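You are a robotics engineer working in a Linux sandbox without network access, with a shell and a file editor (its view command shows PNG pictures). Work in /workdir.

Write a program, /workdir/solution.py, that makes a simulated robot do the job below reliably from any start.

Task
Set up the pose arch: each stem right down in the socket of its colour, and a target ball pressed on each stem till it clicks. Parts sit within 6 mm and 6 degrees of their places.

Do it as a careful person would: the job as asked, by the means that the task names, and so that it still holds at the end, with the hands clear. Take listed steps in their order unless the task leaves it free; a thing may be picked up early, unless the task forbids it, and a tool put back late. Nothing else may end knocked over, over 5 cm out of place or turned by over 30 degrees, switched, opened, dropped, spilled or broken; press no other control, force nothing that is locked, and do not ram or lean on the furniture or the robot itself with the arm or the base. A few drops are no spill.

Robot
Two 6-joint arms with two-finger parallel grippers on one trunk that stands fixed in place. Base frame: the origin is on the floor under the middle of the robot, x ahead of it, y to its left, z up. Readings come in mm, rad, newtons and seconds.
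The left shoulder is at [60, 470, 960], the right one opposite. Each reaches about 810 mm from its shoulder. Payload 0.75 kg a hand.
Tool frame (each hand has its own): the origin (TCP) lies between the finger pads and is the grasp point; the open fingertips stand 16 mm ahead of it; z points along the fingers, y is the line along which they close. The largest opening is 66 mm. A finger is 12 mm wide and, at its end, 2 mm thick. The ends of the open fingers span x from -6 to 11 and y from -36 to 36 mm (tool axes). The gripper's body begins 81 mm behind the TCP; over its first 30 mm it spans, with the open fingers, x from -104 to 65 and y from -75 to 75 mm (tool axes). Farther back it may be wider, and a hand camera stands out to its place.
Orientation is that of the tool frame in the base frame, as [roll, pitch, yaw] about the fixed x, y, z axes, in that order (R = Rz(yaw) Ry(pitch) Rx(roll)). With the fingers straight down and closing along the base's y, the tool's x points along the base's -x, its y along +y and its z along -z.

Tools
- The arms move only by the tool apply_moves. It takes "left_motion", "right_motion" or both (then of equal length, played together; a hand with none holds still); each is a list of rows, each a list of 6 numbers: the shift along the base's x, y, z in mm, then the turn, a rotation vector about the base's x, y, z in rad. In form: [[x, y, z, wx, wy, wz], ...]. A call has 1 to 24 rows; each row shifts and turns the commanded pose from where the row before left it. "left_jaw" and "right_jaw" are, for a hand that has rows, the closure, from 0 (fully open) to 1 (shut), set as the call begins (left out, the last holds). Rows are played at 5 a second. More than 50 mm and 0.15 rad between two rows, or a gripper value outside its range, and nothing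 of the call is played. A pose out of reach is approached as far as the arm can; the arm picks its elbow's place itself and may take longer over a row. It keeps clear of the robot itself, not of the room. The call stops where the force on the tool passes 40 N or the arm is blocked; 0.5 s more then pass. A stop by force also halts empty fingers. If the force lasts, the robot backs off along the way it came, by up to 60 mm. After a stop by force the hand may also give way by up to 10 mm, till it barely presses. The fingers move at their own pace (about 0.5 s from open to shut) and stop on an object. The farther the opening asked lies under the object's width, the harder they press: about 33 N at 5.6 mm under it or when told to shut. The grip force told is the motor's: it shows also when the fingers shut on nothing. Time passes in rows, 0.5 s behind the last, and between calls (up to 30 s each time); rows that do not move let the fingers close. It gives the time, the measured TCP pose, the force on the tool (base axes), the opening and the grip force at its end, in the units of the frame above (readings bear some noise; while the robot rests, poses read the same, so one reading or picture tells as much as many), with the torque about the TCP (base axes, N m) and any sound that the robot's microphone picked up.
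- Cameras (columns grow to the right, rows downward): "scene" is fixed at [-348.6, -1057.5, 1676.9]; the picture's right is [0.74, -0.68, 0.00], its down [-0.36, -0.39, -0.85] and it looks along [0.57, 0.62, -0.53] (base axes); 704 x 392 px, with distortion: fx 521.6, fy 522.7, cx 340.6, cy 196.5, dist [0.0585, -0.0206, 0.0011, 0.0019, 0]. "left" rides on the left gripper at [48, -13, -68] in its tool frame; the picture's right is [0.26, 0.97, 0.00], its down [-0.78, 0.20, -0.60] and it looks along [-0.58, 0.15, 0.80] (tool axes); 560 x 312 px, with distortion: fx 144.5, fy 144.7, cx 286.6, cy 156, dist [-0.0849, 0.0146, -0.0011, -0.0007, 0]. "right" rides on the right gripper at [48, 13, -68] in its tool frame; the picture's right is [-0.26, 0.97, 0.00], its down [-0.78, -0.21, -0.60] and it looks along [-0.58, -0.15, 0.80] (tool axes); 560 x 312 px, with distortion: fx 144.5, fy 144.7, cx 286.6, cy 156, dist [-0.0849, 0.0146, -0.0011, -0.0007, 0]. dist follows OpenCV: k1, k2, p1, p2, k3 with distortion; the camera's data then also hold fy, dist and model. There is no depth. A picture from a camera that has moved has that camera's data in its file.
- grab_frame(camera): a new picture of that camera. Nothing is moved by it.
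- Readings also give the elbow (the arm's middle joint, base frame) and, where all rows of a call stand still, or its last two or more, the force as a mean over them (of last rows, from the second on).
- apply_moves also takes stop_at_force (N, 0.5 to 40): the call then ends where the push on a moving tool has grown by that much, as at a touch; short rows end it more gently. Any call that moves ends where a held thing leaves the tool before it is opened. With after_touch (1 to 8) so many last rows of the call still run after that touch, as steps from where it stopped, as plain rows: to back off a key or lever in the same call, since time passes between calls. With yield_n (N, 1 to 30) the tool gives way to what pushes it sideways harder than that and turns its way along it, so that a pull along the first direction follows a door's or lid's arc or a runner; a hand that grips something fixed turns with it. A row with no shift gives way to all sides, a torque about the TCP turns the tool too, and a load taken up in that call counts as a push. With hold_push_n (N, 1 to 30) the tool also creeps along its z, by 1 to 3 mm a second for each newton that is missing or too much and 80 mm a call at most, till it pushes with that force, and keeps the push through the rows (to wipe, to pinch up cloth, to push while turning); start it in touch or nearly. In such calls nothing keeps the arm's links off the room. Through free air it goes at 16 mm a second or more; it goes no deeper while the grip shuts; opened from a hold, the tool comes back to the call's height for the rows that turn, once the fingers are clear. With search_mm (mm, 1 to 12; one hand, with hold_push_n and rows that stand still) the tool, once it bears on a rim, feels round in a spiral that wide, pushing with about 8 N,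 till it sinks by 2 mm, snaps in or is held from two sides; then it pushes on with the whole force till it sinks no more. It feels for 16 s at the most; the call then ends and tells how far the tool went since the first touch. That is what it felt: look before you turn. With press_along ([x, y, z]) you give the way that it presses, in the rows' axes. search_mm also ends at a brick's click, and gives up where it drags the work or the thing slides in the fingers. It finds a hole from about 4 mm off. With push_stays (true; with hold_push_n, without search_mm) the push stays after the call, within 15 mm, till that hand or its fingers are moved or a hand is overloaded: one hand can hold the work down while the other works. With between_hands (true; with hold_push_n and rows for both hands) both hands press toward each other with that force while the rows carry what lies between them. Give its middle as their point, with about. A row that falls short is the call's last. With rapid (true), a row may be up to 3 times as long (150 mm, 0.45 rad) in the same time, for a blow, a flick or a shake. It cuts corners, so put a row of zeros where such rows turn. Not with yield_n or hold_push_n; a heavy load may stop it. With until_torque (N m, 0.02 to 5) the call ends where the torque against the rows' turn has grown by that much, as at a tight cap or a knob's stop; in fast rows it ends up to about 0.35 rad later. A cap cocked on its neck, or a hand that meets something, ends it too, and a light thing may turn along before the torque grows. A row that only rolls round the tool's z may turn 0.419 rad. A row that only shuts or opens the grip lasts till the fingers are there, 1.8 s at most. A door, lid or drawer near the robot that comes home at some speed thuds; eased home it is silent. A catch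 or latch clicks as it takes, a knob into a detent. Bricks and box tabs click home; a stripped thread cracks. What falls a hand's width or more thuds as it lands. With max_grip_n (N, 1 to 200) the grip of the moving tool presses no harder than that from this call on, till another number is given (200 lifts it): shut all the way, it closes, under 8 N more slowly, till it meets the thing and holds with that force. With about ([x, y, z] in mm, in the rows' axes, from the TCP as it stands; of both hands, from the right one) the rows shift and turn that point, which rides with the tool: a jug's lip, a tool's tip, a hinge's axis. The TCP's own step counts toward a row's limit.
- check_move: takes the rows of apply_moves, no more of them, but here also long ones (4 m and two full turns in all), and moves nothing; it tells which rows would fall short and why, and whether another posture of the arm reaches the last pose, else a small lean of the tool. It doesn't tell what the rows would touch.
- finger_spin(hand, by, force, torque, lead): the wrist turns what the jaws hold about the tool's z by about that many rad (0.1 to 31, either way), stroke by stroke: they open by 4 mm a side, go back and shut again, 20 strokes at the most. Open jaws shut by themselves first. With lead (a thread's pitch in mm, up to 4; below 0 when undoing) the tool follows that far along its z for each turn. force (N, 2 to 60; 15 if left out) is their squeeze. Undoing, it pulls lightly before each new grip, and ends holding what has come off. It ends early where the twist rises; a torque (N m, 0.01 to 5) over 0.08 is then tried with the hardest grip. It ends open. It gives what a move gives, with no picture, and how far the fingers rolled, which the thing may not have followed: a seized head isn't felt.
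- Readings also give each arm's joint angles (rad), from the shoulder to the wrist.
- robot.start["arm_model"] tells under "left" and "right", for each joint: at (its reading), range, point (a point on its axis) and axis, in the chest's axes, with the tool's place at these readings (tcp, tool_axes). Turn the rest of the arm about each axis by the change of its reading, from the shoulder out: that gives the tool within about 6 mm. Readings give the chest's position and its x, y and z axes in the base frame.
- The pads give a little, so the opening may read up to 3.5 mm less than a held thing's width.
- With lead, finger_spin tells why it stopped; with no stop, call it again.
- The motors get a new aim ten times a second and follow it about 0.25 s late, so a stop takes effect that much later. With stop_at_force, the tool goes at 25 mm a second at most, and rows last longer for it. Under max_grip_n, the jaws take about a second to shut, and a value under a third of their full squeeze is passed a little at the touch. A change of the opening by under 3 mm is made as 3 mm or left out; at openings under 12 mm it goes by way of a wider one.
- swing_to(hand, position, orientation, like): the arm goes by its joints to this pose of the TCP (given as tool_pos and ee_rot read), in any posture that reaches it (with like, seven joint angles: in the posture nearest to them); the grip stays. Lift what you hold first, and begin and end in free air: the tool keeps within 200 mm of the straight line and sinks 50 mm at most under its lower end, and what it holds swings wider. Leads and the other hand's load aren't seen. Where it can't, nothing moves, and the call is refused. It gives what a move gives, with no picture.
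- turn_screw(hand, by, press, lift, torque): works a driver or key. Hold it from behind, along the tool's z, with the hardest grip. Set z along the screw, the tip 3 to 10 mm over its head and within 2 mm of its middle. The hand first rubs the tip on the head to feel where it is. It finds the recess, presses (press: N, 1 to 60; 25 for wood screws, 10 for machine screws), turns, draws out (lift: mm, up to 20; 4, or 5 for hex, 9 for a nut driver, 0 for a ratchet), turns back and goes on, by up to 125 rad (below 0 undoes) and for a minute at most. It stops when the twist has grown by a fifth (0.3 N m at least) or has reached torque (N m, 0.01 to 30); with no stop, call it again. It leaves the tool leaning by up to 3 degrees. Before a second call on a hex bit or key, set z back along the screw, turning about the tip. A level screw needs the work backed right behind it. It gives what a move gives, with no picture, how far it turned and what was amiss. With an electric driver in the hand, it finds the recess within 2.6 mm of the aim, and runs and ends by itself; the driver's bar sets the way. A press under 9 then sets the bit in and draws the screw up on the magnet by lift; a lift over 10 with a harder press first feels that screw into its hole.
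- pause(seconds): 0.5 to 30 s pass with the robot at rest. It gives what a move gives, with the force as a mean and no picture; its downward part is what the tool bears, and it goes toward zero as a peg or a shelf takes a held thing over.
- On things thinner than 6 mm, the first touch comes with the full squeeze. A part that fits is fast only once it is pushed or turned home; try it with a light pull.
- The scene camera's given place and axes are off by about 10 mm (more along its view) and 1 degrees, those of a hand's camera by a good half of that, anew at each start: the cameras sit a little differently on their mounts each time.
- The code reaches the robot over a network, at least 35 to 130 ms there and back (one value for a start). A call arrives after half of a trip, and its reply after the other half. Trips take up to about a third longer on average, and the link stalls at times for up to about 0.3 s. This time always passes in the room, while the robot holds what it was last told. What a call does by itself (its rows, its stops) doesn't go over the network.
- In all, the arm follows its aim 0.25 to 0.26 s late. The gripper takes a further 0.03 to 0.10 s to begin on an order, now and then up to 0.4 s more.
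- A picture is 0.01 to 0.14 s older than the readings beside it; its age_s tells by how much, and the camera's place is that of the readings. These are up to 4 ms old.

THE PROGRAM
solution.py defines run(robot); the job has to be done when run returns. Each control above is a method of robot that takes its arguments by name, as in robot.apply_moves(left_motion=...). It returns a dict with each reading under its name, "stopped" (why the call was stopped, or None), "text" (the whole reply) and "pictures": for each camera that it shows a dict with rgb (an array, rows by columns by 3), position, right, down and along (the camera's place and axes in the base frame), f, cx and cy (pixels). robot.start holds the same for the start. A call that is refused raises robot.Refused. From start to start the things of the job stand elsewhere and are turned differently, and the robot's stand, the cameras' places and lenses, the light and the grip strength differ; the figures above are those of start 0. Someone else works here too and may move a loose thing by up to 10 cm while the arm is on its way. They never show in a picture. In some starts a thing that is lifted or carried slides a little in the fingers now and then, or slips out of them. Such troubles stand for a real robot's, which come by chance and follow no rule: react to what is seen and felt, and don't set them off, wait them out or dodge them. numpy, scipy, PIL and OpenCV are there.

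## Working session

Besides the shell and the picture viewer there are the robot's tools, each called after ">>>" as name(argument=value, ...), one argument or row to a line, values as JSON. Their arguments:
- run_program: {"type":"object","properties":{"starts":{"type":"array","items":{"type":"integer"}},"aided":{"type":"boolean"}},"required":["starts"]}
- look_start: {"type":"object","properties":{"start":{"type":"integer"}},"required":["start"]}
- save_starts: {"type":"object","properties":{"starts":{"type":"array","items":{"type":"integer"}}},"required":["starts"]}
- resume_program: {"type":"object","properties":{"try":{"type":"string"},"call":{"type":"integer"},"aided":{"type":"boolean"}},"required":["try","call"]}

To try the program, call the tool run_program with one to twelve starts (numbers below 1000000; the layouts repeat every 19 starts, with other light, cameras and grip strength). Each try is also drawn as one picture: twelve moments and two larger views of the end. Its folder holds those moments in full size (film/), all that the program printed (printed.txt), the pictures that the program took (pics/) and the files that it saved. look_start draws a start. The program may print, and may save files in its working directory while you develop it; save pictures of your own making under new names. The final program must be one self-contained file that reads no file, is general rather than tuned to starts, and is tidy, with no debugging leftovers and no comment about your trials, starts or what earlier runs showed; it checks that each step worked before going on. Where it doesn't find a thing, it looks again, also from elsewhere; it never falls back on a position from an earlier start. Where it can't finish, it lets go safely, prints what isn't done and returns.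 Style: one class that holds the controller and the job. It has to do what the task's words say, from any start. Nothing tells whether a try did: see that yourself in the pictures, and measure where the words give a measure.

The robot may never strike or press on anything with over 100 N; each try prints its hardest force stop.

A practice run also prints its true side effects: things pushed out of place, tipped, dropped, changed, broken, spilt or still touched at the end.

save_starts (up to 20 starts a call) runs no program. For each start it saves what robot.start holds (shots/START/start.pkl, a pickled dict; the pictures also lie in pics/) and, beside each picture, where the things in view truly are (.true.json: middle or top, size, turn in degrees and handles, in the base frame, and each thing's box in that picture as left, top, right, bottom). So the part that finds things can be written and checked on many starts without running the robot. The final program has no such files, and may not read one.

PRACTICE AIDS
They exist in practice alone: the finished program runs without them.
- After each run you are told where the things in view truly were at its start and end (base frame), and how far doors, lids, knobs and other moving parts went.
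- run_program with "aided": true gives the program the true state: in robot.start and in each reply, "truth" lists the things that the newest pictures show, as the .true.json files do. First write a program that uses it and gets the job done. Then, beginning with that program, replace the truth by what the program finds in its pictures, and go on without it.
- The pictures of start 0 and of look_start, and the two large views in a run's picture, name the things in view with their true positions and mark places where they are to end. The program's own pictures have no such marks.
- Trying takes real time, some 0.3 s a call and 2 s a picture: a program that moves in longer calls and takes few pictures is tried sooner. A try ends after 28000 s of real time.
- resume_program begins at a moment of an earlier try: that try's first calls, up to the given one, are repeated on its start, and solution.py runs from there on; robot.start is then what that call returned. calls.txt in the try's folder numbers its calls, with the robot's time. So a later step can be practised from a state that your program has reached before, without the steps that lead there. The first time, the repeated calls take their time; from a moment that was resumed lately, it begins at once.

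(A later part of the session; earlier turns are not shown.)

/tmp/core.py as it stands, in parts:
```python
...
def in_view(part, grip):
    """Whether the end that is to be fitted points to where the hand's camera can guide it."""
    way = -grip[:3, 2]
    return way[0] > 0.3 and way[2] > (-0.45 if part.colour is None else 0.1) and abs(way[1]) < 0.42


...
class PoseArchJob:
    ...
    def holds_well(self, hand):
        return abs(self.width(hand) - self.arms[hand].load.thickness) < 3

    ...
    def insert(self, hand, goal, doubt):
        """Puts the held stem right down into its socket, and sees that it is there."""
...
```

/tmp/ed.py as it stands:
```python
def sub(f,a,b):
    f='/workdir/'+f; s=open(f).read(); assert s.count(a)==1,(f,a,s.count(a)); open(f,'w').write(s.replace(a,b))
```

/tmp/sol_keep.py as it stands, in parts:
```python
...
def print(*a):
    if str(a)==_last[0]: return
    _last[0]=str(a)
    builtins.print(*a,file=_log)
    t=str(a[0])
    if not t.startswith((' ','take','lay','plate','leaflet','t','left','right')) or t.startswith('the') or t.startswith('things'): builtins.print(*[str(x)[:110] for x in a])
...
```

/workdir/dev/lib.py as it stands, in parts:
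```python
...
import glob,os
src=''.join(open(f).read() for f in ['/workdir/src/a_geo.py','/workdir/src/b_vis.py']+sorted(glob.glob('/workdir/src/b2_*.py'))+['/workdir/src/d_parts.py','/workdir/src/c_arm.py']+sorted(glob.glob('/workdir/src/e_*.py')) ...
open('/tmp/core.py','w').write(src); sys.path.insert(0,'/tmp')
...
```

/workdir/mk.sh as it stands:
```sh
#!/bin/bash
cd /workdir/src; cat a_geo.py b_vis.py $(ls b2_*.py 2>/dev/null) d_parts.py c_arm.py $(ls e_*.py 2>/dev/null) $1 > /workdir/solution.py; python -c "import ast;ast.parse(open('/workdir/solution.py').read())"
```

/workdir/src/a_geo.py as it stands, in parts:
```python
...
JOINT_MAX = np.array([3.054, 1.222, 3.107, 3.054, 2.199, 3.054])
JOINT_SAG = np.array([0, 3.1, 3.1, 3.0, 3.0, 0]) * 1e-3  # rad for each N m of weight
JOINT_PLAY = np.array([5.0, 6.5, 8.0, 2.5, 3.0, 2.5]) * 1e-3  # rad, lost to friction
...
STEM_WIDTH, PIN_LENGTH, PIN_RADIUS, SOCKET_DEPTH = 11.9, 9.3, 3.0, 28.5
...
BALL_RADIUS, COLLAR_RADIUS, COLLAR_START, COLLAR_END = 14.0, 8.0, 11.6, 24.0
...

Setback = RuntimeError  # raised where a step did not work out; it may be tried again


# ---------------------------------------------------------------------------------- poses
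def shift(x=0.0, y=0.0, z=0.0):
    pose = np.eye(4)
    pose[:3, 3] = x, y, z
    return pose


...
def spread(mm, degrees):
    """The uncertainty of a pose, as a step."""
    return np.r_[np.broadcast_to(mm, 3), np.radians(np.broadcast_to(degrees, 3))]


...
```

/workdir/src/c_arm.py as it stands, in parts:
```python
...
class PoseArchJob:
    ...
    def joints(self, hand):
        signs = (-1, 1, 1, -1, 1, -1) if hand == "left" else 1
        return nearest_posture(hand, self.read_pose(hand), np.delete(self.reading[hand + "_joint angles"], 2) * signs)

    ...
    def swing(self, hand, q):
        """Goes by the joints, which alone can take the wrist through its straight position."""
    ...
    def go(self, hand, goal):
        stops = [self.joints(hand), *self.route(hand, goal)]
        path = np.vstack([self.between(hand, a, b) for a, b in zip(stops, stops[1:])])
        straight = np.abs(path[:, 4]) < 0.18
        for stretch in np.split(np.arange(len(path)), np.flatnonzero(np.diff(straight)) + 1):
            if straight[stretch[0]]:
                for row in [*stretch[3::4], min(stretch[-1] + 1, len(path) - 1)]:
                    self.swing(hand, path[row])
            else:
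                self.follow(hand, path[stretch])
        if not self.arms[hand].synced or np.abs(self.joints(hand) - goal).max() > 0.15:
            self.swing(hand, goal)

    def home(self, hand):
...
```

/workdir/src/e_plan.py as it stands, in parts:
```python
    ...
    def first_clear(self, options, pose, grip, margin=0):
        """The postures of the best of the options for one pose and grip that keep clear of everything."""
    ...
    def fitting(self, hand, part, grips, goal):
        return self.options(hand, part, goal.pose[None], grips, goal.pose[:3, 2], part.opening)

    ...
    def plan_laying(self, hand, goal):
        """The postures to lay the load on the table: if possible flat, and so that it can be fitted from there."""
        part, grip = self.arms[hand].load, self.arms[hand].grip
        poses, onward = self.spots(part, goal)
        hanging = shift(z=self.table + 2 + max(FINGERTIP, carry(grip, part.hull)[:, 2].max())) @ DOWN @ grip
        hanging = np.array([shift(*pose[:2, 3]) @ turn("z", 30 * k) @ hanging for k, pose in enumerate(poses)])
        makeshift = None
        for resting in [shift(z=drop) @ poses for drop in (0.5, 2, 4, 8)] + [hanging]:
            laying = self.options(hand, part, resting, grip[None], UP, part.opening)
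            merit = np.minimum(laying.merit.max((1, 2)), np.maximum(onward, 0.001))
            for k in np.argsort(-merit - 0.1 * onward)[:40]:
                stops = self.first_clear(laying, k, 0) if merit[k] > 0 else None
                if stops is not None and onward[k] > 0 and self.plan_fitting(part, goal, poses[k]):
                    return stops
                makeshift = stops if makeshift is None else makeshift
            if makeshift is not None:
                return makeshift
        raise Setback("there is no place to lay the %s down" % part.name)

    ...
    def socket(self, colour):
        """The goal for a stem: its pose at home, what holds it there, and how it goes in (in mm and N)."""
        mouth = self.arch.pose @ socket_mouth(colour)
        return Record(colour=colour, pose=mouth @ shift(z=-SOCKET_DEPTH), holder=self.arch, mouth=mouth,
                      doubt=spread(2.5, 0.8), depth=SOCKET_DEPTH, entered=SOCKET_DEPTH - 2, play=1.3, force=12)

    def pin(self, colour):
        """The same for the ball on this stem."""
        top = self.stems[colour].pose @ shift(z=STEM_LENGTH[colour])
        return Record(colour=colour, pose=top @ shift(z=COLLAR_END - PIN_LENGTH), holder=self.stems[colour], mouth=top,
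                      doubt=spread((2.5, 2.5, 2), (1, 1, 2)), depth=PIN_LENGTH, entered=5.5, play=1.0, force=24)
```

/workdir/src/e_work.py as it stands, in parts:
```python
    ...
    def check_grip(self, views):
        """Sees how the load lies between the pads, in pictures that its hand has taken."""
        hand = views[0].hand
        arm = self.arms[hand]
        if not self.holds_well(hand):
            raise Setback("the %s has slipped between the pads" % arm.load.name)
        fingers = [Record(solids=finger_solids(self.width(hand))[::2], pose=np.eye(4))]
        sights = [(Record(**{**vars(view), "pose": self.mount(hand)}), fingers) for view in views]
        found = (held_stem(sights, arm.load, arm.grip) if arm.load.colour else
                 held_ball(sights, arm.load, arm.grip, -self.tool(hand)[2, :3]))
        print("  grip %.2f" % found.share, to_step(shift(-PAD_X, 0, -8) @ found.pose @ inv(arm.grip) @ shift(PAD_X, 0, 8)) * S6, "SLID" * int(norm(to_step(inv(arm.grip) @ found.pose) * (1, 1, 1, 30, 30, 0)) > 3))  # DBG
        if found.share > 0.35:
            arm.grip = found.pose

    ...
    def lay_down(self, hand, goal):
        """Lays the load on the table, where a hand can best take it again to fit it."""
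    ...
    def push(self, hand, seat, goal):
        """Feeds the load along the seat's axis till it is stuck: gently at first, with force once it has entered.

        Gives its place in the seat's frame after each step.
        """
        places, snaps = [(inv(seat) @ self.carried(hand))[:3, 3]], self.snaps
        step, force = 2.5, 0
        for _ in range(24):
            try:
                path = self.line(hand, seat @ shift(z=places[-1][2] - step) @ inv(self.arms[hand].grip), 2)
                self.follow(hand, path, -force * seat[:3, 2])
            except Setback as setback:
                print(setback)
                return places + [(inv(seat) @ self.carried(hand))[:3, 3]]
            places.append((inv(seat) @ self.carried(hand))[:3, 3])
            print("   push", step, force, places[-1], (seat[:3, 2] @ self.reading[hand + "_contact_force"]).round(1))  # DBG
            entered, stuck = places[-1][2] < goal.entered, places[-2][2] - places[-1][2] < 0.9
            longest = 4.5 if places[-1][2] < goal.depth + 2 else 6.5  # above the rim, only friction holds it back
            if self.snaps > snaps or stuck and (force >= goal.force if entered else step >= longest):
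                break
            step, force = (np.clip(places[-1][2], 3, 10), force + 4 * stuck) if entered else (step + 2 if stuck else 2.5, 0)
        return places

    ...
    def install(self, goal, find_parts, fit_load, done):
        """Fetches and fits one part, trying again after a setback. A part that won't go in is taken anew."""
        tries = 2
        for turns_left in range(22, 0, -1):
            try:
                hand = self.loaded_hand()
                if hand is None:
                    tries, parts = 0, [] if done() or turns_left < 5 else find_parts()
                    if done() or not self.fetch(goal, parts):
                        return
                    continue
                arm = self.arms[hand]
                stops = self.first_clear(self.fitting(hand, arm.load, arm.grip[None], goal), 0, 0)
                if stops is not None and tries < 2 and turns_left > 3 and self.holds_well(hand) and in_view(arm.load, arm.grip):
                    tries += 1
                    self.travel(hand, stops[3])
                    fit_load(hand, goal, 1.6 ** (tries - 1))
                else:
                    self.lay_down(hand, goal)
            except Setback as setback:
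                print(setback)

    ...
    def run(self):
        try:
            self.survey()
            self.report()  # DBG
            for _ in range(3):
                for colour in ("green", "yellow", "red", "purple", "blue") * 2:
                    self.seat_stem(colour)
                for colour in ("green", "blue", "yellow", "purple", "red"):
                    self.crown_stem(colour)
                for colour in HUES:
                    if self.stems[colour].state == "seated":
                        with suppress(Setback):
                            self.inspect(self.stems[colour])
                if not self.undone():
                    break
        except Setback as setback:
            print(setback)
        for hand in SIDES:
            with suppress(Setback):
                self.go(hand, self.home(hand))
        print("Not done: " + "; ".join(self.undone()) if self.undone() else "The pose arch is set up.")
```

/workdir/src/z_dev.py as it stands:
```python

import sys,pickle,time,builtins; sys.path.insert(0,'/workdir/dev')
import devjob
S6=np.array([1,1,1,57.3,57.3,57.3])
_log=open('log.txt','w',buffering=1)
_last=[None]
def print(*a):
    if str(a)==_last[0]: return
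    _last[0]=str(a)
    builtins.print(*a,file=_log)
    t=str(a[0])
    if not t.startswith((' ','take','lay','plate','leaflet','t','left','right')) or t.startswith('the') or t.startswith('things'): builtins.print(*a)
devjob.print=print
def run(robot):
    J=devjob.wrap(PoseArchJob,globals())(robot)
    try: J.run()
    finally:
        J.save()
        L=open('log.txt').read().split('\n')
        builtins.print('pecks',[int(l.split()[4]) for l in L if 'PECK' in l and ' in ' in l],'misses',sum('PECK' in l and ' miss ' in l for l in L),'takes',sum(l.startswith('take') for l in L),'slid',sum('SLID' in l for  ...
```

```bash
cd /workdir && cat src/b2_ball.py src/d_parts.py; for r in runs/02[89]* runs/03[0-3]*; do grep -A3 "^take.*stem" $r/log.txt >/dev/null 2>&1; done; python - <<'EOF'
import glob,re,numpy as np
S=[];B=[]
for f in sorted(glob.glob('/workdir/runs/02[89]*/log.txt')+glob.glob('/workdir/runs/03[0-3]*/log.txt')):
    cur=None
    for l in open(f):
        if l.startswith('take'): cur='stem' in l
        if l.startswith('  grip'):
            v=float(l.split()[1]); (S if cur else B).append(v)
            if 'SLID' in l: print(f[14:26],cur,l.strip()[:90])
print(len(S),np.percentile(S,[0,1,2,5,10,50]),len(B),np.percentile(B,[0,1,2,5,10,50]))
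EOF
```

```text
def limb(view, centres, radii, count=24):
    """Rings of points round the lines of sight to these centres, indexed by centre, radius and direction."""
    sight = unit(centres - view.pose[:3, 3])
    sideways = unit(np.cross(sight, view.pose[:3, 1]))
    around = np.arange(count)[:, None] * 2 * np.pi / count
    ways = np.cos(around) * sideways[:, None] + np.sin(around) * np.cross(sight, sideways)[:, None]
    return centres[:, None, None] + np.array(radii)[:, None, None] * ways[:, None]


def roundness(view, centres):
    """How much each centre looks like that of a ball: 1 for a pale disc of its size on a plain ground."""
    pixels = project(view, limb(view, centres, BALL_RADIUS * np.array([0.35, 0.75, 1.3])))
    pale = sample(view.colours["pale"], pixels)
    return ((pale[:, :2].min(1) - pale[:, 2]) * in_frame(view, pixels[:, 2], 0)).mean(1)


def ball_candidates(view, table, blockers):
    """The places on the table where a picture shows something like a ball, each with its roundness."""
    places = lattice(range(200, 800, 3), range(-700, 600, 3), table + 17)[:, :, 0]
    pixels = project(view, places)
    likely = (in_frame(view, pixels) & (norm(places - view.pose[:3, 3], axis=2) < 420)
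              & (sample(view.colours["pale"], pixels) > 0.6))
    merit = np.zeros(likely.shape)
    merit[likely] = roundness(view, places[likely])
    peaks = (merit == maximum_filter(merit, 11)) & (merit > 0.3)
    clear = ~hidden(view, places[peaks], blockers)
    return list(zip(places[peaks][clear], merit[peaks][clear]))


def locate_sphere(views, centre, doubt):
    """The centre, within about doubt (mm along the base's axes), that best lays a ball on the pale discs."""
    mean, width, random = centre, np.array(doubt, float), np.random.default_rng(0)
    for _ in range(9):
        centres = mean + width * random.normal(size=(150, 3))
        merit = -0.01 * (((centres - centre) / doubt) ** 2).sum(1)
        for view in views:
            pixel = norm(centre - view.pose[:3, 3]) / view.focal[0]
            pixels = project(view, limb(view, centres, BALL_RADIUS + 1.3 * np.array([-pixel, pixel]), 48))
            pale = sample(view.colours["pale"], pixels)
            merit += ((pale[:, 0] - pale[:, 1]) * in_frame(view, pixels[:, 1], 0)).mean(1)
        best = centres[np.argsort(-merit)[:15]]
        mean, width = best[:8].mean(0), 0.3 * width + best.std(0)
    return mean


def collar_evidence(view, centre, ways):
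    """How much a picture shows a collar that points each of these ways from a ball's centre.

    The shiny collar is striped along its axis, and the stripes end where it does.
    """
    eye = view.pose[:3, 3] - centre
    facing = unit(eye - (ways @ eye)[:, None] * ways)
    across, along = np.linspace(-10, 10, 21), np.arange(13, COLLAR_END + 4.1)
    section = (across[:, None] * np.cross(ways, facing)[:, None]
               + np.sqrt(np.maximum(COLLAR_RADIUS ** 2 - across ** 2, 0))[:, None] * facing[:, None])
    points = section[:, :, None] + along[:, None] * ways[:, None, None]
    pixels = project(view, centre + points)
    off_limb = norm(np.cross(unit(points - eye), eye), axis=-1) - BALL_RADIUS
    in_front = (off_limb < -1.5) & (points @ eye > 0)
    free = ((off_limb > 1.5) | in_front) & in_frame(view, pixels) & (sample(view.unmasked, pixels) > 0.5)
    grey = np.sqrt(np.maximum(sample(cv2.GaussianBlur(view.grey, (0, 0), 0.6), pixels), 0.01))
    stripes = np.diff(grey, axis=1) * free[:, 1:] * free[:, :-1]
    side, beyond = (np.abs(stripes[..., part].sum(2)).sum(1) for part in (along < COLLAR_END, along > COLLAR_END + 1))
    steps = np.abs(grey[..., 2:] - grey[..., :-2]) * free[..., 2:] * free[..., :-2]
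    end = steps[:, np.abs(across) < COLLAR_RADIUS][..., along[1:-1] == COLLAR_END].sum((1, 2))
    cost = (free * (4 + 20 * in_front * sample(view.colours["pale"], pixels))).mean((1, 2))
    return (side - beyond) * norm(np.cross(ways, unit(eye)), axis=1) + 2 * end - cost


def mask_out(view, things):
    """A map that is 1 where none of these things, which are close to the camera, is in the picture."""
    mask = np.ones(view.grey.shape, np.float32)
    for thing in things:
        for body in thing.solids:
            pixels = project(view, carry(thing.pose, body.corners))
            cv2.fillConvexPoly(mask, cv2.convexHull(np.clip(pixels, -2000, 2000).round().astype(np.int32)), 0)
    return cv2.erode(mask, np.ones((5, 5)))


def likeliest(ways, evidence):
    """The mean of the ways round the best one."""
    near = angle(ways, ways[np.argmax(evidence)]) < 20
    return unit((near * np.exp(evidence - evidence.max())) @ ways)


def held_stem(sights, stem, grip):
    """The grip that pictures (with poses in the tool's frame) show for a stem that may have slid and turned."""
    pivot = pointing((PAD_X, 0, 9), grip[:3, 2] * (1, 0, 1))
    near, far = (match(sights, placed(stem, grip), pivot, spread((0.2, 0.2, mm), (0.4, degrees, 0.5)))
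                 for mm, degrees in ((5, 4), (8, 15)))
    return far if far.count > 1.15 * near.count + 4 * len(sights) else near


def held_ball(sights, ball, grip, down):
    """The same for a ball. Its distance can't be seen well, so a slide is taken to have gone downward."""
    def best(slides, turns, skews):
        fits = []
        for slide, degrees, skew in product(slides, turns, skews):
            centre = grip[:3, 3] + slide
            pivot = pointing(centre, (centre - sights[0][0].pose[:3, 3]) * (1, 0, 1))
            start = pivot @ turn("y", degrees) @ turn("z", skew) @ inv(pivot) @ shift(*slide) @ grip
            fits.append(fit(sights, placed(ball, start), pivot, spread((2, 0.2, 0.15), (0.8, 0.6, 0.8)), (4, 3, 2)))
            fits[-1].count *= 1 - 0.002 * abs(degrees) - 0.01 * abs(skew)
        return max(fits, key=lambda found: found.count)

    stayed = best(np.outer((0, -1.5, 1.5), (0.86, 0, 0.5)), [0], (0, -6, 6))
    if stayed.share > 0.7:
        return stayed
    slid = best(np.outer((0, 4, 7, 10), unit(down * (1, 0, 1))), (0, 12, -12, 25, -25, 40, -40), [0])
    return slid if slid.count > 1.5 * stayed.count + 5 * len(sights) else stayed

# ------------------------------------------------------------------------ parts and grips

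def grip_at(slant, depth, height=0.0, skew=0.0):
    """A part's pose in the tool: its lower end points toward the camera's side, slant degrees off the fingers."""
    return shift(PAD_X, 0, depth) @ turn("y", 180 + slant) @ turn("x", skew) @ shift(z=-height)


def new_stem(colour, crowned=False):
    """A stem, bare or with its ball on.

    Like a ball it has a list of grips. Those of quality 0 only serve to lay it where it can be taken better;
    those below 0 are for a stem that has fallen awkwardly.
    """
    length, solids = STEM_LENGTH[colour], stem_solids(colour)
    grips = [(grip_at(slant, depth, min(length - 22, 66)), 0.3 - 0.003 * abs(slant - 55) - 0.005 * (depth - 6))
             for slant in ((65, 75) if crowned else (35, 45, 57, 65, 75)) for depth in (6, 13)]
    grips += [(grip_at(slant, 13, height), 0) for slant in (60, 90, 120) for height in (22, length / 2 - 4)]
    grips += [(grip_at(slant, 13, height, skew), -3 - 0.01 * abs(skew)) for slant in (40, 60, 90, 120, 140)
              for height in (12, length / 2 - 4, length - 22) for skew in (0, -25, 25, -45, 45)]
    spine = np.linspace((0, 0, 0), (0, 0, length), 12)
    hull, lying = (spine[:, None] + box(STEM_WIDTH, STEM_WIDTH, (0,))).reshape(-1, 3), turn("y", -90)
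    if crowned:
        top = shift(z=length + COLLAR_END - PIN_LENGTH)
        solids = solids[:1] + [solid(carry(top, body.corners), body.look) for body in ball_solids()]
        hull, lying = np.vstack([hull, carry(top, sphere(BALL_RADIUS, 40))]), shift(z=3) @ turn("y", -86)
    return Record(name=colour + " stem", colour=colour, crowned=crowned, solids=solids, pose=None, state="racked",
                  spine=spine, hull=hull, spins=turn("z", np.arange(0, 360, 90)), thickness=11.2, opening=32.0,
                  grips=np.array([grip for grip, _ in grips]), quality=np.array([quality for _, quality in grips]),
                  lying=shift(z=STEM_WIDTH / 2) @ lying @ shift(z=-length / 2))


def new_ball(centre):
    grips = [(grip_at(slant, depth, 0, skew), 0.3 - 0.003 * abs(slant - 70) - 0.008 * abs(skew) - 0.02 * (depth - 6.5))
             for slant in (38, 50, 62, 75, 88, 100) for depth, skew in ((6.5, 0), (9, 0), (9, -15), (9, 15))]
    grips += [(grip_at(slant, 9, 0, skew), 0) for slant in (-100, -75, -50, 20, 125) for skew in (0, -15, 15)]
    grips += [(grip_at(slant, 9, 0, skew), 0) for slant in (-75, 75) for skew in (-32, 32)]
    return Record(name="ball", colour=None, solids=ball_solids(), pose=shift(*centre), state="glimpsed", evidence=0.0,
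                  hull=np.vstack([sphere(BALL_RADIUS, 40), cylinder(COLLAR_RADIUS, -COLLAR_END, -16)[::3]]),
                  spins=turn("z", np.arange(0, 360, 15)), thickness=26.5, opening=42.0,
                  grips=np.array([grip for grip, _ in grips]), quality=np.array([quality for _, quality in grips]),
                  lying=shift(z=BALL_RADIUS) @ turn("y", -BALL_TILT))


def among(thing, things):
    return any(thing is other for other in things)


def in_view(part, grip):
    """Whether the end that is to be fitted points to where the hand's camera can guide it."""
    way = -grip[:3, 2]
    return way[0] > 0.3 and way[2] > (-0.45 if part.colour is None else 0.1) and abs(way[1]) < 0.42


def way_out(part):
    """The way to lift a part: along its axis if it stands in something, else straight up."""
    return part.pose[:3, 2] if part.pose[2, 2] > 0.7 else UP


def nearest_spin(part, pose, like):
    """Of the poses that a part's symmetry makes equal to this one, the one that is turned most like another."""
    local = inv(pose) @ like
    degrees = np.degrees(np.arctan2(local[1, 0] - local[0, 1], local[0, 0] + local[1, 1]))
    return pose @ turn("z", degrees if part.colour is None else 90 * round(degrees / 90))


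def centred(part, grip):
    """The grip once the closing pads have centred the part between them, and squared it if it is a stem."""
    if part.colour is not None:
        face = grip[:3, :2].T[np.argmax(np.abs(grip[1, :2]))]
        pads = shift(PAD_X, 0, 9)
        across = np.array([0, np.sign(face[1]), 0])
        grip = pads @ from_step(np.r_[0, 0, 0, unit(np.cross(face, across)) * np.radians(angle(face, across))]) @ inv(pads) @ grip
    return shift(y=-grip[1, 3]) @ grip

029_start12/ True grip 0.57 [ 1.74  0.22  1.34 -0.56 -3.29  0.12] SLID
029_start12/ True grip 0.54 [-1.77  0.13 -0.48  0.33  4.17  0.02] SLID
029_start12/ True grip 0.65 [ 1.6  -0.22  0.    0.97 -4.04  0.16] SLID
029_start12/ True grip 0.85 [ 1.62 -0.06  1.14 -0.29 -2.65  0.24] SLID
029_start15/ True grip 0.71 [-1.08 -0.27 -0.29  0.08  3.19  0.18] SLID
029_start15/ True grip 0.69 [ 4.36 -0.01  3.14 -1.26 -6.06  1.31] SLID
031_start190 True grip 0.61 [-1.44 -0.05 -0.43  0.12  3.68  0.47] SLID
031_start190 True grip 0.85 [ 0.69 -0.16  0.59 -0.44 -2.29  0.32] SLID
031_start196 True grip 0.79 [-0.48  0.88 -0.95  0.83  4.02 -0.29] SLID
031_start196 True grip 0.79 [-1.64 -0.4  -0.83  0.3   2.51 -0.05] SLID
031_start197 True grip 0.85 [-1.86 -0.55 -1.39 -0.19  1.64  0.07] SLID
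031_start198 True grip 0.90 [ 0.23  0.21 -0.01  0.46 -3.35 -0.5 ] SLID
031_start199 True grip 0.81 [-2.85 -0.03 -1.29 -0.13  3.64  0.48] SLID
031_start203 True grip 0.80 [-0.64 -0.05 -0.49 -0.17 -4.66  0.23] SLID
031_start203 True grip 0.73 [ 0.16  0.13  0.14  0.3   2.36 -0.01] SLID
031_start203 False grip 0.74 [-1.55 -0.37  3.23  0.13  0.34 -0.68] SLID
031_start208 True grip 0.71 [ 1.03  0.17  0.62  0.71 -2.86  0.23] SLID
031_start208 True grip 0.74 [ 0.7   0.01  0.45  0.57 -2.61  0.56] SLID
031_start208 True grip 0.77 [ 3.21 -0.04  2.3   0.57  0.89 -0.59] SLID
032_start380 True grip 0.85 [15.85  0.91  9.9   0.53 19.47 -0.56] SLID
032_start381 True grip 0.86 [-0.93 -0.19 -0.37  0.29  3.62 -0.24] SLID
032_start383 True grip 0.69 [ 7.28 -0.32  5.04  1.29 -7.56 -1.52] SLID
032_start385 True grip 0.90 [ 5.31  0.14  3.38 -0.12  0.4   0.39] SLID
032_start385 True grip 0.86 [-1.18 -0.06 -0.53 -0.17  2.98  0.64] SLID
033_start381 True grip 0.39 [ 3.03  0.5   1.91  0.28 -5.17  0.22] SLID
033_start381 True grip 0.47 [  5.37   0.15   4.87  -0.41 -13.06   0.43] SLID
033_start381 True grip 0.46 [5.68 0.26 7.4  0.1  0.59 0.27] SLID
033_start381 True grip 0.62 [ 2.27 -0.02  1.63  0.43 -3.36 -0.4 ] SLID
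033_start381 True grip 0.76 [-1.86 -0.11 -0.75  0.46  3.4  -0.79] SLID
033_start386 True grip 0.55 [-0.7  -0.56 -0.55 -0.51 -3.11  0.47] SLID
033_start386 True grip 0.72 [-0.56  0.35 -0.23 -0.18 -3.58  0.28] SLID
033_start389 True grip 0.83 [-0.29  0.13 -0.14 -0.35  2.97  0.24] SLID
033_start389 True grip 0.83 [-0.11  0.11  0.1  -0.33 -2.75  0.17] SLID
033_start392 True grip 0.49 [-1.95 -0.13 -1.19  0.1   6.12 -0.4 ] SLID
033_start392 True grip 0.69 [-1.75 -0.08 -0.53 -0.03  2.2   0.45] SLID
033_start392 True grip 0.82 [-0.45 -0.04 -0.16  0.07  4.29 -0.01] SLID
033_start394 True grip 0.88 [-1.91  0.3  -0.63  0.12  2.84 -0.52] SLID
033_start394 True grip 0.81 [-1.6   0.35 -0.64  0.08  4.5  -0.55] SLID
033_start394 True grip 0.78 [-0.27 -0.07 -0.2   0.02 -3.17  0.12] SLID
033_start394 True grip 0.82 [-1.7  -0.69 -1.14  0.63  2.2  -1.08] SLID
033_start394 True grip 0.76 [ 1.22 -0.07  0.83  0.08 -2.29 -0.32] SLID
033_start394 True grip 0.90 [ 0.77  0.23  0.67  0.56 -2.87 -0.58] SLID
391 [0.39  0.535 0.608 0.67  0.71  0.82 ] 338 [0.46   0.4937 0.51   0.5585 0.62   0.76  ]
```

```bash
cd /workdir && python - <<'EOF'
import sys; sys.path.insert(0,'/tmp')
from ed import sub
sub('src/c_arm.py','''        if not self.arms[hand].synced or np.abs(self.joints(hand) - goal).max() > 0.15:
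            self.swing(hand, goal)
''','''        try:  # Rows that fall short near the trunk shift the commanded pose untold; a swing sets it anew.
            self.swing(hand, goal)
        except Setback:
            if not self.arms[hand].synced or np.abs(self.joints(hand) - goal).max() > 0.15:
                raise
''')
sub('src/a_geo.py','[0, 3.1, 3.1, 3.0, 3.0, 0]','[0, 3.1, 3.1, 12.0, 8.0, 0]')
EOF
cat src/e_find.py
```

```text
    # --- finding loose parts

    def nearer_hand(self, point):
        return "left" if point[1] > self.arch.pose[1, 3] + 30 else "right"

    def look_at(self, point, distance, toward):
        """A picture of a point, taken about this way; none if no hand gets there."""
        for hand in sorted(SIDES, key=lambda hand: hand != self.nearer_hand(point)):
            posture = self.viewpoint(hand, point, distance, toward)
            if posture is not None and self.arms[hand].load is None:
                self.travel(hand, posture)
                return [self.look(hand)]
        return []

    def sweep(self, near, count):
        """Yields up to so many pictures of the table, from one place after another, beginning near a point."""
        points = [carry(self.arch.pose, (x, y, BALL_RADIUS)) for x in (-190, -20) for y in range(-420, 451, 145)]
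        points.sort(key=lambda point: norm(point - near))
        for toward, point in list(product(((0, 0, -1), (0.7, 0, -1)), points))[:count]:
            yield from self.look_at(point, 250, toward)

    def circle(self, point, distance):
        """Pictures of a point from three sides."""
        return [view for toward in ((0.45, 0.5, -1), (0.45, -0.5, -1), (-0.45, 0, -1))
                for view in self.look_at(point, distance, toward)]

    def notice_balls(self, view):
        """Notes the balls in a picture that aren't known yet, and tells if there are any."""
        eye, before = view.pose[:3, 3], len(self.balls)
        for place, merit in ball_candidates(view, self.table, self.blockers(view, self.balls)):
            known = [norm(np.cross(ball.pose[:3, 3] - eye, unit(place - eye))) for ball in self.balls if ball.state != "held"]
            if merit > 0.72 and min(known, default=np.inf) > BALL_RADIUS and angle(eye - place, UP) < 55:
                self.balls.append(new_ball(place))
                print("  noticed", carry(inv(self.arch.pose), place), merit)  # DBG
        return len(self.balls) > before

    def orient(self, ball, view, centre):
        """Adds what a picture shows of a resting ball's collar to what is known of it, and gives its axis."""
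        ball.evidence = ball.evidence + collar_evidence(view, centre, WAYS)
        lowest = centre[2] - self.table + COLLAR_END * WAYS[:, 2] - COLLAR_RADIUS * norm(WAYS[:, :2], axis=1)
        lying, standing = (np.exp(-0.5 * ((angle(WAYS, -UP) - tilt) / 4) ** 2) for tilt in (BALL_TILT, 0))
        resting = 4 * (lying + standing * (centre[2] > self.table + 21)) - np.abs(lowest - np.clip(lowest, -3, 12))
        return -likeliest(WAYS, ball.evidence + resting)

    def examine(self, ball):
        """Sees just how a ball lies; forgets it if it isn't there."""
        views = self.circle(ball.pose[:3, 3], 140)
        centre = locate_sphere(views, ball.pose[:3, 3], (6, 6, 6))
        showing = [view for view in views if roundness(view, centre[None])[0] > 0.3]
        twins = [other for other in self.balls if other.state == "loose" and norm(other.pose[:3, 3] - centre) < 20]
        if len(showing) < 2 or twins:
            self.lose(ball)
        else:
            ball.evidence, ball.state = 0.0, "loose"
            for view in showing:
                ball.pose = pointing(centre, self.orient(ball, view, locate_sphere([view], centre, (1, 1, 1))))
            print("  examined", carry(inv(self.arch.pose), centre), "tilt", angle(ball.pose[:3, 2], UP).round(), "yaw", np.degrees(np.arctan2(-ball.pose[1, 2], -ball.pose[0, 2])).round(), len(showing), ball.evidence.max().round(1))  # DBG
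        for view in views:
            self.notice_balls(view)

    def lose(self, part):
        """Notes that a part isn't at its known pose any more."""
        print("  lost", part.name, carry(inv(self.arch.pose), part.pose[:3, 3]))  # DBG
        self.last_seen, part.pose, part.state = carry(part.pose, part.hull.mean(0)), None, "lost"
        self.balls = [ball for ball in self.balls if ball is not part]

    def find_balls(self):
        """Makes sure of how the loose balls lie, and looks for those that are missing."""
        views, bare = self.sweep(self.last_seen, 28), sum(not stem.crowned for stem in self.stems.values())
        while True:
            glimpsed = [ball for ball in self.balls if ball.state == "glimpsed"]
            if glimpsed:
                self.examine(glimpsed[0])
            elif len(self.balls) >= bare - self.balls_gone:
                return
            elif (view := next(views, None)) is None:
                self.balls_gone = bare - len(self.balls)
            else:
                self.notice_balls(view)

    def spot_stem(self, views, stem):
        """The resting pose that best lays a stem on its colour in these pictures; None if they don't show it."""
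        socket = Record(solids=[solid(carry(socket_mouth(stem.colour), box(28, 28, (-46, 2))))], pose=self.arch.pose)
        length, layers, poses = STEM_LENGTH[stem.colour] - PIN_LENGTH, [], np.zeros((0, 4, 4))
        for view in views:
            # The colour says little in front of things that have it too, and its lack little where things may hide it.
            says, denies = (0.2 + 0.8 * mask_out(view, things) for things in (
                [socket, self.leaflet], self.obstacles([self.platform, self.leaflet, stem])))
            layers.append(view.unmasked * np.where(view.colours[stem.colour] > 0.5, says, -denies))
            pixels = np.argwhere(layers[-1] > 0.5)[:, ::-1]
            if len(pixels) > 20:
                poses = np.vstack([poses, resting_poses(view, pixels, length, self.table)])
        if len(poses) == 0:
            return None
        points, merit, most = carry(poses, box(7, 7, np.linspace(2, length - 2, 9))), 0, 0
        for view, layer in zip(views, layers):
            pixels = project(view, points)
            says = sample(layer, pixels) * in_frame(view, pixels)
            size = np.minimum(norm(np.ptp(pixels, axis=1), axis=1), 150)
            merit, most = merit + size * says.mean(1), most + size * np.maximum(np.abs(says).mean(1), 0.5)
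        best = np.argmax(merit * (1 + 0.1 * (np.abs(poses[:, 2, 2]) < 0.001)))
        print("  spot", stem.name, len(views), (merit[best] / most[best]).round(2), merit[best].round(), carry(inv(self.arch.pose) @ poses[best], [(0, 0, 0), (0, 0, length)]).ravel())  # DBG
        return poses[best] if merit[best] > max(0.5 * most[best], 12) else None

    def fit_stem(self, views, stem, spotted):
        """Fits a spotted stem to the pictures, with its pin at the end whose middle shows no colour."""
        shoulder, flat = STEM_LENGTH[stem.colour] - PIN_LENGTH, abs(spotted[2, 2]) < 0.001
        middle, fits = spotted @ shift(z=shoulder / 2), []
        for way, roll in product((0, 180), (0,) if flat else (0, 45)):
            found = match(self.sights(views, stem), placed(stem, middle @ turn("x", way) @ turn("z", roll) @ shift(z=-shoulder / 2)),
                          middle, spread((1, 3, 5), (4, 1, 1)) if flat else spread((3, 3, 5), (5, 5, 15)))
            pin, body = carry(found.pose, np.outer(shoulder + np.arange(1, 4), UP)), Record(solids=stem.solids[:1], pose=found.pose)
            coloured = sum(painted(view, stem.colour, pin, [body])[1].sum() for view in views)
            fits.append((found.share + 0.3 * found.met[1] / (found.seen[1] + 5) - 0.03 * coloured, found))
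            print("  fit", way, roll, found.met, found.seen, coloured, round(fits[-1][0], 2))  # DBG
        return max(fits, key=lambda pair: pair[0])[1]

    def find_stem(self, stem):
        """Looks all over the table for a stem that has gone from its place."""
        for view in self.sweep(self.last_seen, 28):
            views, spotted = [view], self.spot_stem([view], stem)
            if spotted is not None:
                views += self.circle(carry(spotted, stem.spine[5]), 190)
                spotted = self.spot_stem(views, stem)
            if spotted is not None:
                for end, inward in ((0, 1), (10, -1)):
                    views += self.look_at(carry(spotted, stem.spine[end]), 140, inward * spotted[:3, 2] - 1.01 * UP)
                found = self.fit_stem(views, stem, spotted)
                if found.share > 0.5:
                    return self.settle(stem, found.pose)

    def rested(self, part, pose):
        """The same pose, raised if the part would reach into the table."""
        return shift(z=max(0, self.table - carry(pose, part.hull)[:, 2].min())) @ pose

    def settle(self, stem, pose):
        """Notes where a stem has come to rest."""
        home = self.socket(stem.colour).pose
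        foot, top = carry(inv(home) @ pose, [(0, 0, 0), (0, 0, 60)])
        stem.pose, stem.state = self.rested(stem, pose), "loose"
        if foot[2] < 4 and norm(foot[:2]) < 6 and norm(top[:2]) < 6:
            sag = from_step(np.r_[0, 0, 0, np.radians(STEM_LEAN) * unit(np.cross(home[2, :3], UP))])
            stem.pose, stem.state = home @ shift(z=SOCKET_DEPTH / 2) @ sag @ shift(z=-SOCKET_DEPTH / 2), "seated"

    def locate(self, views, part):
        """Where pictures show a part that should be about at its known pose; None if it isn't there."""
        if part.colour is None:
            centre = locate_sphere(views, part.pose[:3, 3], (4, 4, len(views)))
            axes = [self.orient(part, view, centre) for view in views]
            return pointing(centre, axes[-1]) if roundness(views[0], centre[None])[0] > 0.25 else None
        if part.state == "racked":
            found = self.sight(views[0], self.rack, spread(2.5, 0.8))
            pose = part.pose if found is None else found.pose @ rack_cup(part.colour)
            in_sight, shown = painted(views[0], part.colour, carry(pose, part.spine[:-2]), self.blockers(views[0], [part]))
            return pose if 2 * shown.sum() >= in_sight.sum() else None
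        pivot = shift(*carry(part.pose, part.spine.mean(0)))
        found = match(self.sights(views, part), part, pivot, spread((5, 5, len(views)), (1, 1, 8)))
        print("  locate", found.met, found.seen)  # DBG
        return found.pose if found.share > 0.5 and found.count > 15 else None

    def inspect(self, stem):
        """Looks whether a stem still stands right down in its socket."""
        socket = self.socket(stem.colour)
        views = self.look_at(carry(stem.pose, stem.spine[7]), 190, (1, 0, -0.8))
        if views:
            arch = match(self.sights(views, self.arch), self.arch, socket.mouth, spread(4, 1))
            seat = arch.pose @ inv(self.arch.pose) @ stem.pose
            found = match(self.sights(views, stem), placed(stem, seat), seat, spread((0.5, 0.5, 6), 1.5))
            print("  inspect", stem.name, arch.share, found.met, found.seen, to_step(inv(seat) @ found.pose) * S6)  # DBG
            self.settle(stem, stem.pose @ inv(seat) @ found.pose)
            if found.met[0] < 0.3 * found.seen[0]:
                self.lose(stem)
```

```bash
cd /workdir && python - <<'EOF'
import sys; sys.path.insert(0,'/tmp')
from ed import sub
sub('src/e_work.py','''                arm = self.arms[hand]
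                stops = self.first_clear(self.fitting(hand, arm.load, arm.grip[None], goal), 0, 0)
                if stops is not None and tries < 2 and turns_left > 3 and self.holds_well(hand) and in_view(arm.load, arm.grip):
''','''                part, grip = self.arms[hand].load, self.arms[hand].grip
                ready = part.name == goal.takes and self.holds_well(hand) and in_view(part, grip)
                stops = self.first_clear(self.fitting(hand, part, grip[None], goal), 0, 0)
                if ready and stops is not None and tries < 2 and turns_left > 3:
''')
sub('src/e_work.py','''                    self.lay_down(hand, goal)
            except Setback as setback:
''','''                    self.lay_down(hand, goal)
            except TROUBLES as setback:
''')
sub('src/e_work.py','''                        with suppress(Setback):
                            self.inspect''','''                        with suppress(*TROUBLES):
                            self.inspect''')
sub('src/e_work.py','''                    break
        except Setback as setback:
''','''                    break
        except TROUBLES as setback:
''')
sub('src/a_geo.py','''it may be tried again
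''','''it may be tried again
TROUBLES = (Setback, ValueError)  # the latter comes from a fit that has nothing to go by
''')
sub('src/e_plan.py','''        return Record(colour=colour, pose=mouth @ shift(z=-SOCKET_DEPTH), holder=self.arch, mouth=mouth,
                      doubt=spread(2.5, 0.8), depth=SOCKET_DEPTH, entered=SOCKET_DEPTH - 2, play=1.3, force=12)''',
'''        return Record(colour=colour, takes=self.stems[colour].name, pose=mouth @ shift(z=-SOCKET_DEPTH),
                      holder=self.arch, mouth=mouth, doubt=spread(2.5, 0.8),
                      depth=SOCKET_DEPTH, entered=SOCKET_DEPTH - 2, play=1.3, force=12)''')
sub('src/e_plan.py','''        return Record(colour=colour, pose=top @ shift(z=COLLAR_END - PIN_LENGTH), holder=self.stems[colour], mouth=top,
                      doubt=spread((2.5, 2.5, 2), (1, 1, 2)), depth=PIN_LENGTH, entered=5.5, play=1.0, force=24)''',
'''        return Record(colour=colour, takes="ball", pose=top @ shift(z=COLLAR_END - PIN_LENGTH),
                      holder=self.stems[colour], mouth=top, doubt=spread((2.5, 2.5, 2), (1, 1, 2)),
                      depth=PIN_LENGTH, entered=5.5, play=1.0, force=24)''')
EOF
./mk.sh z_dev.py
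```

```text
(no output)
```

>>> run_program(
  starts=[2000,2001,2002,2003,2004,2005],
)

```text
start 2000: the program ran to its end; ended at 1038 s after 794 calls; force stops 0; side effects: none; picture: runs/035_start2000/film.png
truly, at the start (base frame, mm): red stem middle [370.0, 275.0, 788.0], turned -90.0 degrees; yellow stem middle [370.0, 410.0, 798.0], turned -90.0 degrees; green stem middle [370.0, 230.0, 808.0], turned -90.0 degrees; blue stem middle [370.0, 320.0, 798.0], turned -90.0 degrees; purple stem middle [370.0, 365.0, 788.0], turned -90.0 degrees; target ball middle [284.0, -63.0, 753.0], turned 162.0 degrees; target ball middle [450.0, -240.0, 753.0], turned 123.0 degrees; target ball middle [370.0, -250.0, 765.0], turned 90.0 degrees; target ball middle [290.0, -210.0, 753.0], turned 88.0 degrees; target ball middle [262.0, -263.0, 752.0], turned 94.0 degrees
truly, at the end (base frame, mm): red stem middle [510.0, 181.0, 799.0], turned 90.0 degrees; yellow stem middle [492.0, 112.0, 842.0], turned -90.0 degrees; green stem middle [510.0, 30.0, 868.0], turned -90.0 degrees; blue stem middle [492.0, -52.0, 842.0], turned -6.0 degrees; purple stem middle [510.0, -121.0, 799.0], turned 0.0 degrees; target ball middle [510.0, 30.0, 940.0], turned -168.0 degrees; target ball middle [471.0, -71.0, 897.0], turned 164.0 degrees; target ball middle [471.0, 132.0, 897.0], turned -10.0 degrees; target ball middle [510.0, -153.0, 840.0], turned -173.0 degrees; target ball middle [510.0, 213.0, 840.0], turned -46.0 degrees
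The pose arch is set up.
pecks [0, 0, 0, 0, 0, 1, 8, 1, 1, 6] misses 17 takes 13 slid 1

start 2001: the program ran to its end; ended at 982 s after 697 calls; force stops 0; side effects: none; picture: runs/035_start2001/film.png
truly, at the start (base frame, mm): red stem middle [320.0, 225.0, 788.0], turned -90.0 degrees; yellow stem middle [320.0, 360.0, 798.0], turned -90.0 degrees; green stem middle [320.0, 180.0, 808.0], turned -90.0 degrees; blue stem middle [320.0, 270.0, 798.0], turned -90.0 degrees; purple stem middle [320.0, 315.0, 788.0], turned -90.0 degrees; target ball middle [269.0, -113.0, 753.0], turned -95.0 degrees; target ball middle [439.0, -254.0, 753.0], turned -30.0 degrees; target ball middle [475.0, -311.0, 753.0], turned 66.0 degrees; target ball middle [407.0, -391.0, 753.0], turned 154.0 degrees; target ball middle [275.0, -423.0, 753.0], turned 86.0 degrees
truly, at the end (base frame, mm): red stem middle [460.0, 131.0, 799.0], turned 90.0 degrees; yellow stem middle [442.0, 62.0, 842.0], turned 6.0 degrees; green stem middle [460.0, -20.0, 868.0], turned 0.0 degrees; blue stem middle [442.0, -102.0, 842.0], turned 174.0 degrees; purple stem middle [460.0, -171.0, 799.0], turned 0.0 degrees; target ball middle [460.0, -20.0, 940.0], turned -167.0 degrees; target ball middle [421.0, -122.0, 897.0], turned -35.0 degrees; target ball middle [421.0, 82.0, 897.0], turned -141.0 degrees; target ball middle [460.0, -203.0, 840.0], turned -177.0 degrees; target ball middle [460.0, 163.0, 840.0], turned -153.0 degrees
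The pose arch is set up.
pecks [0, 0, 0, 0, 0, 0, 0, 1, 0, 2] misses 3 takes 13 slid 0

start 2002: the program ran to its end; ended at 1007 s after 761 calls; force stops 0; side effects: none; picture: runs/035_start2002/film.png
truly, at the start (base frame, mm): red stem middle [370.0, 175.0, 788.0], turned -90.0 degrees; yellow stem middle [370.0, 310.0, 798.0], turned -90.0 degrees; green stem middle [370.0, 130.0, 808.0], turned -90.0 degrees; blue stem middle [370.0, 220.0, 798.0], turned -90.0 degrees; purple stem middle [370.0, 265.0, 788.0], turned -90.0 degrees; target ball middle [283.0, -271.0, 753.0], turned -129.0 degrees; target ball middle [352.0, -294.0, 759.0], turned -69.0 degrees; target ball middle [358.0, -354.0, 759.0], turned 68.0 degrees; target ball middle [481.0, -305.0, 753.0], turned 1.0 degrees; target ball middle [300.0, -422.0, 753.0], turned -41.0 degrees
truly, at the end (base frame, mm): red stem middle [510.0, 81.0, 799.0], turned 90.0 degrees; yellow stem middle [492.0, 12.0, 842.0], turned -90.0 degrees; green stem middle [510.0, -70.0, 868.0], turned -90.0 degrees; blue stem middle [492.0, -152.0, 842.0], turned -6.0 degrees; purple stem middle [510.0, -221.0, 799.0], turned 0.0 degrees; target ball middle [471.0, 32.0, 897.0], turned -153.0 degrees; target ball middle [471.0, -171.0, 897.0], turned 138.0 degrees; target ball middle [510.0, -253.0, 840.0], turned -171.0 degrees; target ball middle [510.0, -70.0, 940.0], turned -74.0 degrees; target ball middle [510.0, 113.0, 840.0], turned 168.0 degrees
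the ball lies otherwise than planned for
The pose arch is set up.
pecks [0, 0, 0, 1, 0, 0, 0, 1, 2, 2] misses 6 takes 14 slid 2

start 2003: the program ran to its end; ended at 1155 s after 895 calls; force stops 0; side effects: none; picture: runs/035_start2003/film.png
truly, at the start (base frame, mm): red stem middle [420.0, 275.0, 788.0], turned -90.0 degrees; yellow stem middle [420.0, 410.0, 798.0], turned -90.0 degrees; green stem middle [420.0, 230.0, 808.0], turned -90.0 degrees; blue stem middle [420.0, 320.0, 798.0], turned -90.0 degrees; purple stem middle [420.0, 365.0, 788.0], turned -90.0 degrees; target ball middle [483.0, -213.0, 753.0], turned -44.0 degrees; target ball middle [343.0, -212.0, 753.0], turned -15.0 degrees; target ball middle [383.0, -266.0, 754.0], turned 121.0 degrees; target ball middle [336.0, -358.0, 753.0], turned 175.0 degrees; target ball middle [477.0, -379.0, 753.0], turned -43.0 degrees; leaflet middle [748.0, -108.0, 873.0], turned -93.0 degrees
truly, at the end (base frame, mm): red stem middle [561.0, 181.0, 799.0], turned 90.0 degrees; yellow stem middle [542.0, 112.0, 842.0], turned -90.0 degrees; green stem middle [560.0, 30.0, 868.0], turned -91.0 degrees; blue stem middle [542.0, -52.0, 842.0], turned -6.0 degrees; purple stem middle [560.0, -121.0, 799.0], turned 1.0 degrees; target ball middle [560.0, 30.0, 940.0], turned -164.0 degrees; target ball middle [521.0, -72.0, 897.0], turned -92.0 degrees; target ball middle [521.0, 132.0, 897.0], turned -87.0 degrees; target ball middle [561.0, 213.0, 840.0], turned 167.0 degrees; target ball middle [561.0, -153.0, 840.0], turned -20.0 degrees
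The pose arch is set up.
pecks [0, 0, 0, 0, 0, 0, 4, 7, 5, 4] misses 20 takes 13 slid 0

start 2004: the program ran to its end; ended at 1343 s after 1000 calls; force stops 0; side effects: none; picture: runs/035_start2004/film.png
truly, at the start (base frame, mm): red stem middle [470.0, 325.0, 788.0], turned -90.0 degrees; yellow stem middle [470.0, 460.0, 798.0], turned -90.0 degrees; green stem middle [470.0, 280.0, 808.0], turned -90.0 degrees; blue stem middle [470.0, 370.0, 798.0], turned -90.0 degrees; purple stem middle [470.0, 415.0, 788.0], turned -90.0 degrees; target ball middle [414.0, 65.0, 753.0], turned 44.0 degrees; target ball middle [403.0, -203.0, 753.0], turned 75.0 degrees; target ball middle [592.0, -231.0, 753.0], turned 6.0 degrees; target ball middle [452.0, -262.0, 759.0], turned -14.0 degrees; target ball middle [541.0, -358.0, 753.0], turned -91.0 degrees
truly, at the end (base frame, mm): red stem middle [610.0, 231.0, 799.0], turned -180.0 degrees; yellow stem middle [592.0, 162.0, 842.0], turned -91.0 degrees; green stem middle [610.0, 80.0, 868.0], turned -91.0 degrees; blue stem middle [592.0, -2.0, 842.0], turned -6.0 degrees; target ball middle [610.0, 80.0, 940.0], turned 179.0 degrees; target ball middle [571.0, 182.0, 897.0], turned -144.0 degrees; target ball middle [571.0, -22.0, 897.0], turned -98.0 degrees; target ball middle [610.0, 263.0, 840.0], turned -178.0 degrees
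The pose arch is set up.
pecks [0, 0, 0, 1, 0, 0, 0, 0, 1, 1] misses 27 takes 15 slid 4

start 2005: the program ran to its end; ended at 1279 s after 969 calls; force stops 0; side effects: none; picture: runs/035_start2005/film.png
truly, at the start (base frame, mm): red stem middle [420.0, 275.0, 788.0], turned -90.0 degrees; yellow stem middle [420.0, 410.0, 798.0], turned -90.0 degrees; green stem middle [420.0, 230.0, 808.0], turned -90.0 degrees; blue stem middle [420.0, 320.0, 798.0], turned -90.0 degrees; purple stem middle [420.0, 365.0, 788.0], turned -90.0 degrees; target ball middle [487.0, -104.0, 755.0], turned -130.0 degrees; target ball middle [517.0, -226.0, 752.0], turned -85.0 degrees; target ball middle [524.0, -184.0, 752.0], turned 51.0 degrees; target ball middle [601.0, -338.0, 753.0], turned 124.0 degrees; target ball middle [548.0, -435.0, 753.0], turned 164.0 degrees
truly, at the end (base frame, mm): red stem middle [560.0, 181.0, 799.0], turned 90.0 degrees; yellow stem middle [542.0, 112.0, 842.0], turned -91.0 degrees; green stem middle [560.0, 30.0, 868.0], turned -90.0 degrees; blue stem middle [542.0, -52.0, 842.0], turned -6.0 degrees; purple stem middle [560.0, -121.0, 799.0], turned 0.0 degrees; target ball middle [560.0, 30.0, 940.0], turned -160.0 degrees; target ball middle [521.0, 132.0, 897.0], turned -118.0 degrees; target ball middle [521.0, -72.0, 897.0], turned 130.0 degrees; target ball middle [561.0, -153.0, 840.0], turned -178.0 degrees; target ball middle [560.0, 213.0, 840.0], turned -180.0 degrees
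things near the purple stem aren't where they were
The pose arch is set up.
pecks [0, 0, 0, 0, 0, 6, 9, 0, 0, 2] misses 29 takes 14 slid 1
```

```bash
cd /workdir && cat > /tmp/r22.py <<'EOF'
import glob,sys
for f in sorted(sum([glob.glob(f'/workdir/runs/{p}*/log.txt') for p in sys.argv[1:]],[])):
    out=[];n=0;last=None
    for l in open(f):
        if 'PECK' in l:
            w=l.split()
            if w[5]=='in' or w[4]=='11': out.append('%s%s%s:%s'%(w[1][0],w[3][0].upper(),w[2][0],w[4] if w[5]=='in' else 'FAIL'))
    print(f.split('/')[-2].ljust(14),' '.join(o for o in out if not o.endswith(':0')))
EOF
python /tmp/r22.py 028 029 030 031 035
```

```text
029_start12    pSr:1 yBr:4
029_start15    pSr:1 yBr:2
029_start16    gBr:1
029_start17    pSr:1 gBr:1 yBr:3 pBr:1
029_start5     gBr:4 bBr:1 pBr:5 rBl:1
031_start190   gBr:2 bBr:5 pBr:2 rBl:5
031_start193   pBr:1 rBl:3
031_start196   bBr:4 yBr:2 rBl:2
031_start197   yBr:1 pBr:1 rBl:7
031_start198   pBr:11
031_start199   pSr:1 gBl:2 pBr:1 rBl:1
031_start200   pSr:1 gBr:1 yBr:1 pBr:1 rBl:1
031_start201   pBr:1
031_start203   yBr:7 pBr:FAIL pBr:FAIL pBr:1
031_start204   gBr:2 bBr:1 yBr:4 pBr:2
031_start208   bSr:5 gBr:10 bBr:FAIL bBr:8 pBr:1 rBl:1
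035_start2000  gBr:1 bBr:8 yBr:1 pBr:1 rBl:6
035_start2001  yBr:1 rBl:2
035_start2002  pSr:1 yBr:1 pBr:2 rBl:2
035_start2003  bBr:4 yBr:7 pBr:5 rBl:4
035_start2004  pSr:1 yBl:FAIL yBl:FAIL pBr:1 rBl:1
035_start2005  gBr:FAIL gBr:6 bBr:9 rBl:2
```

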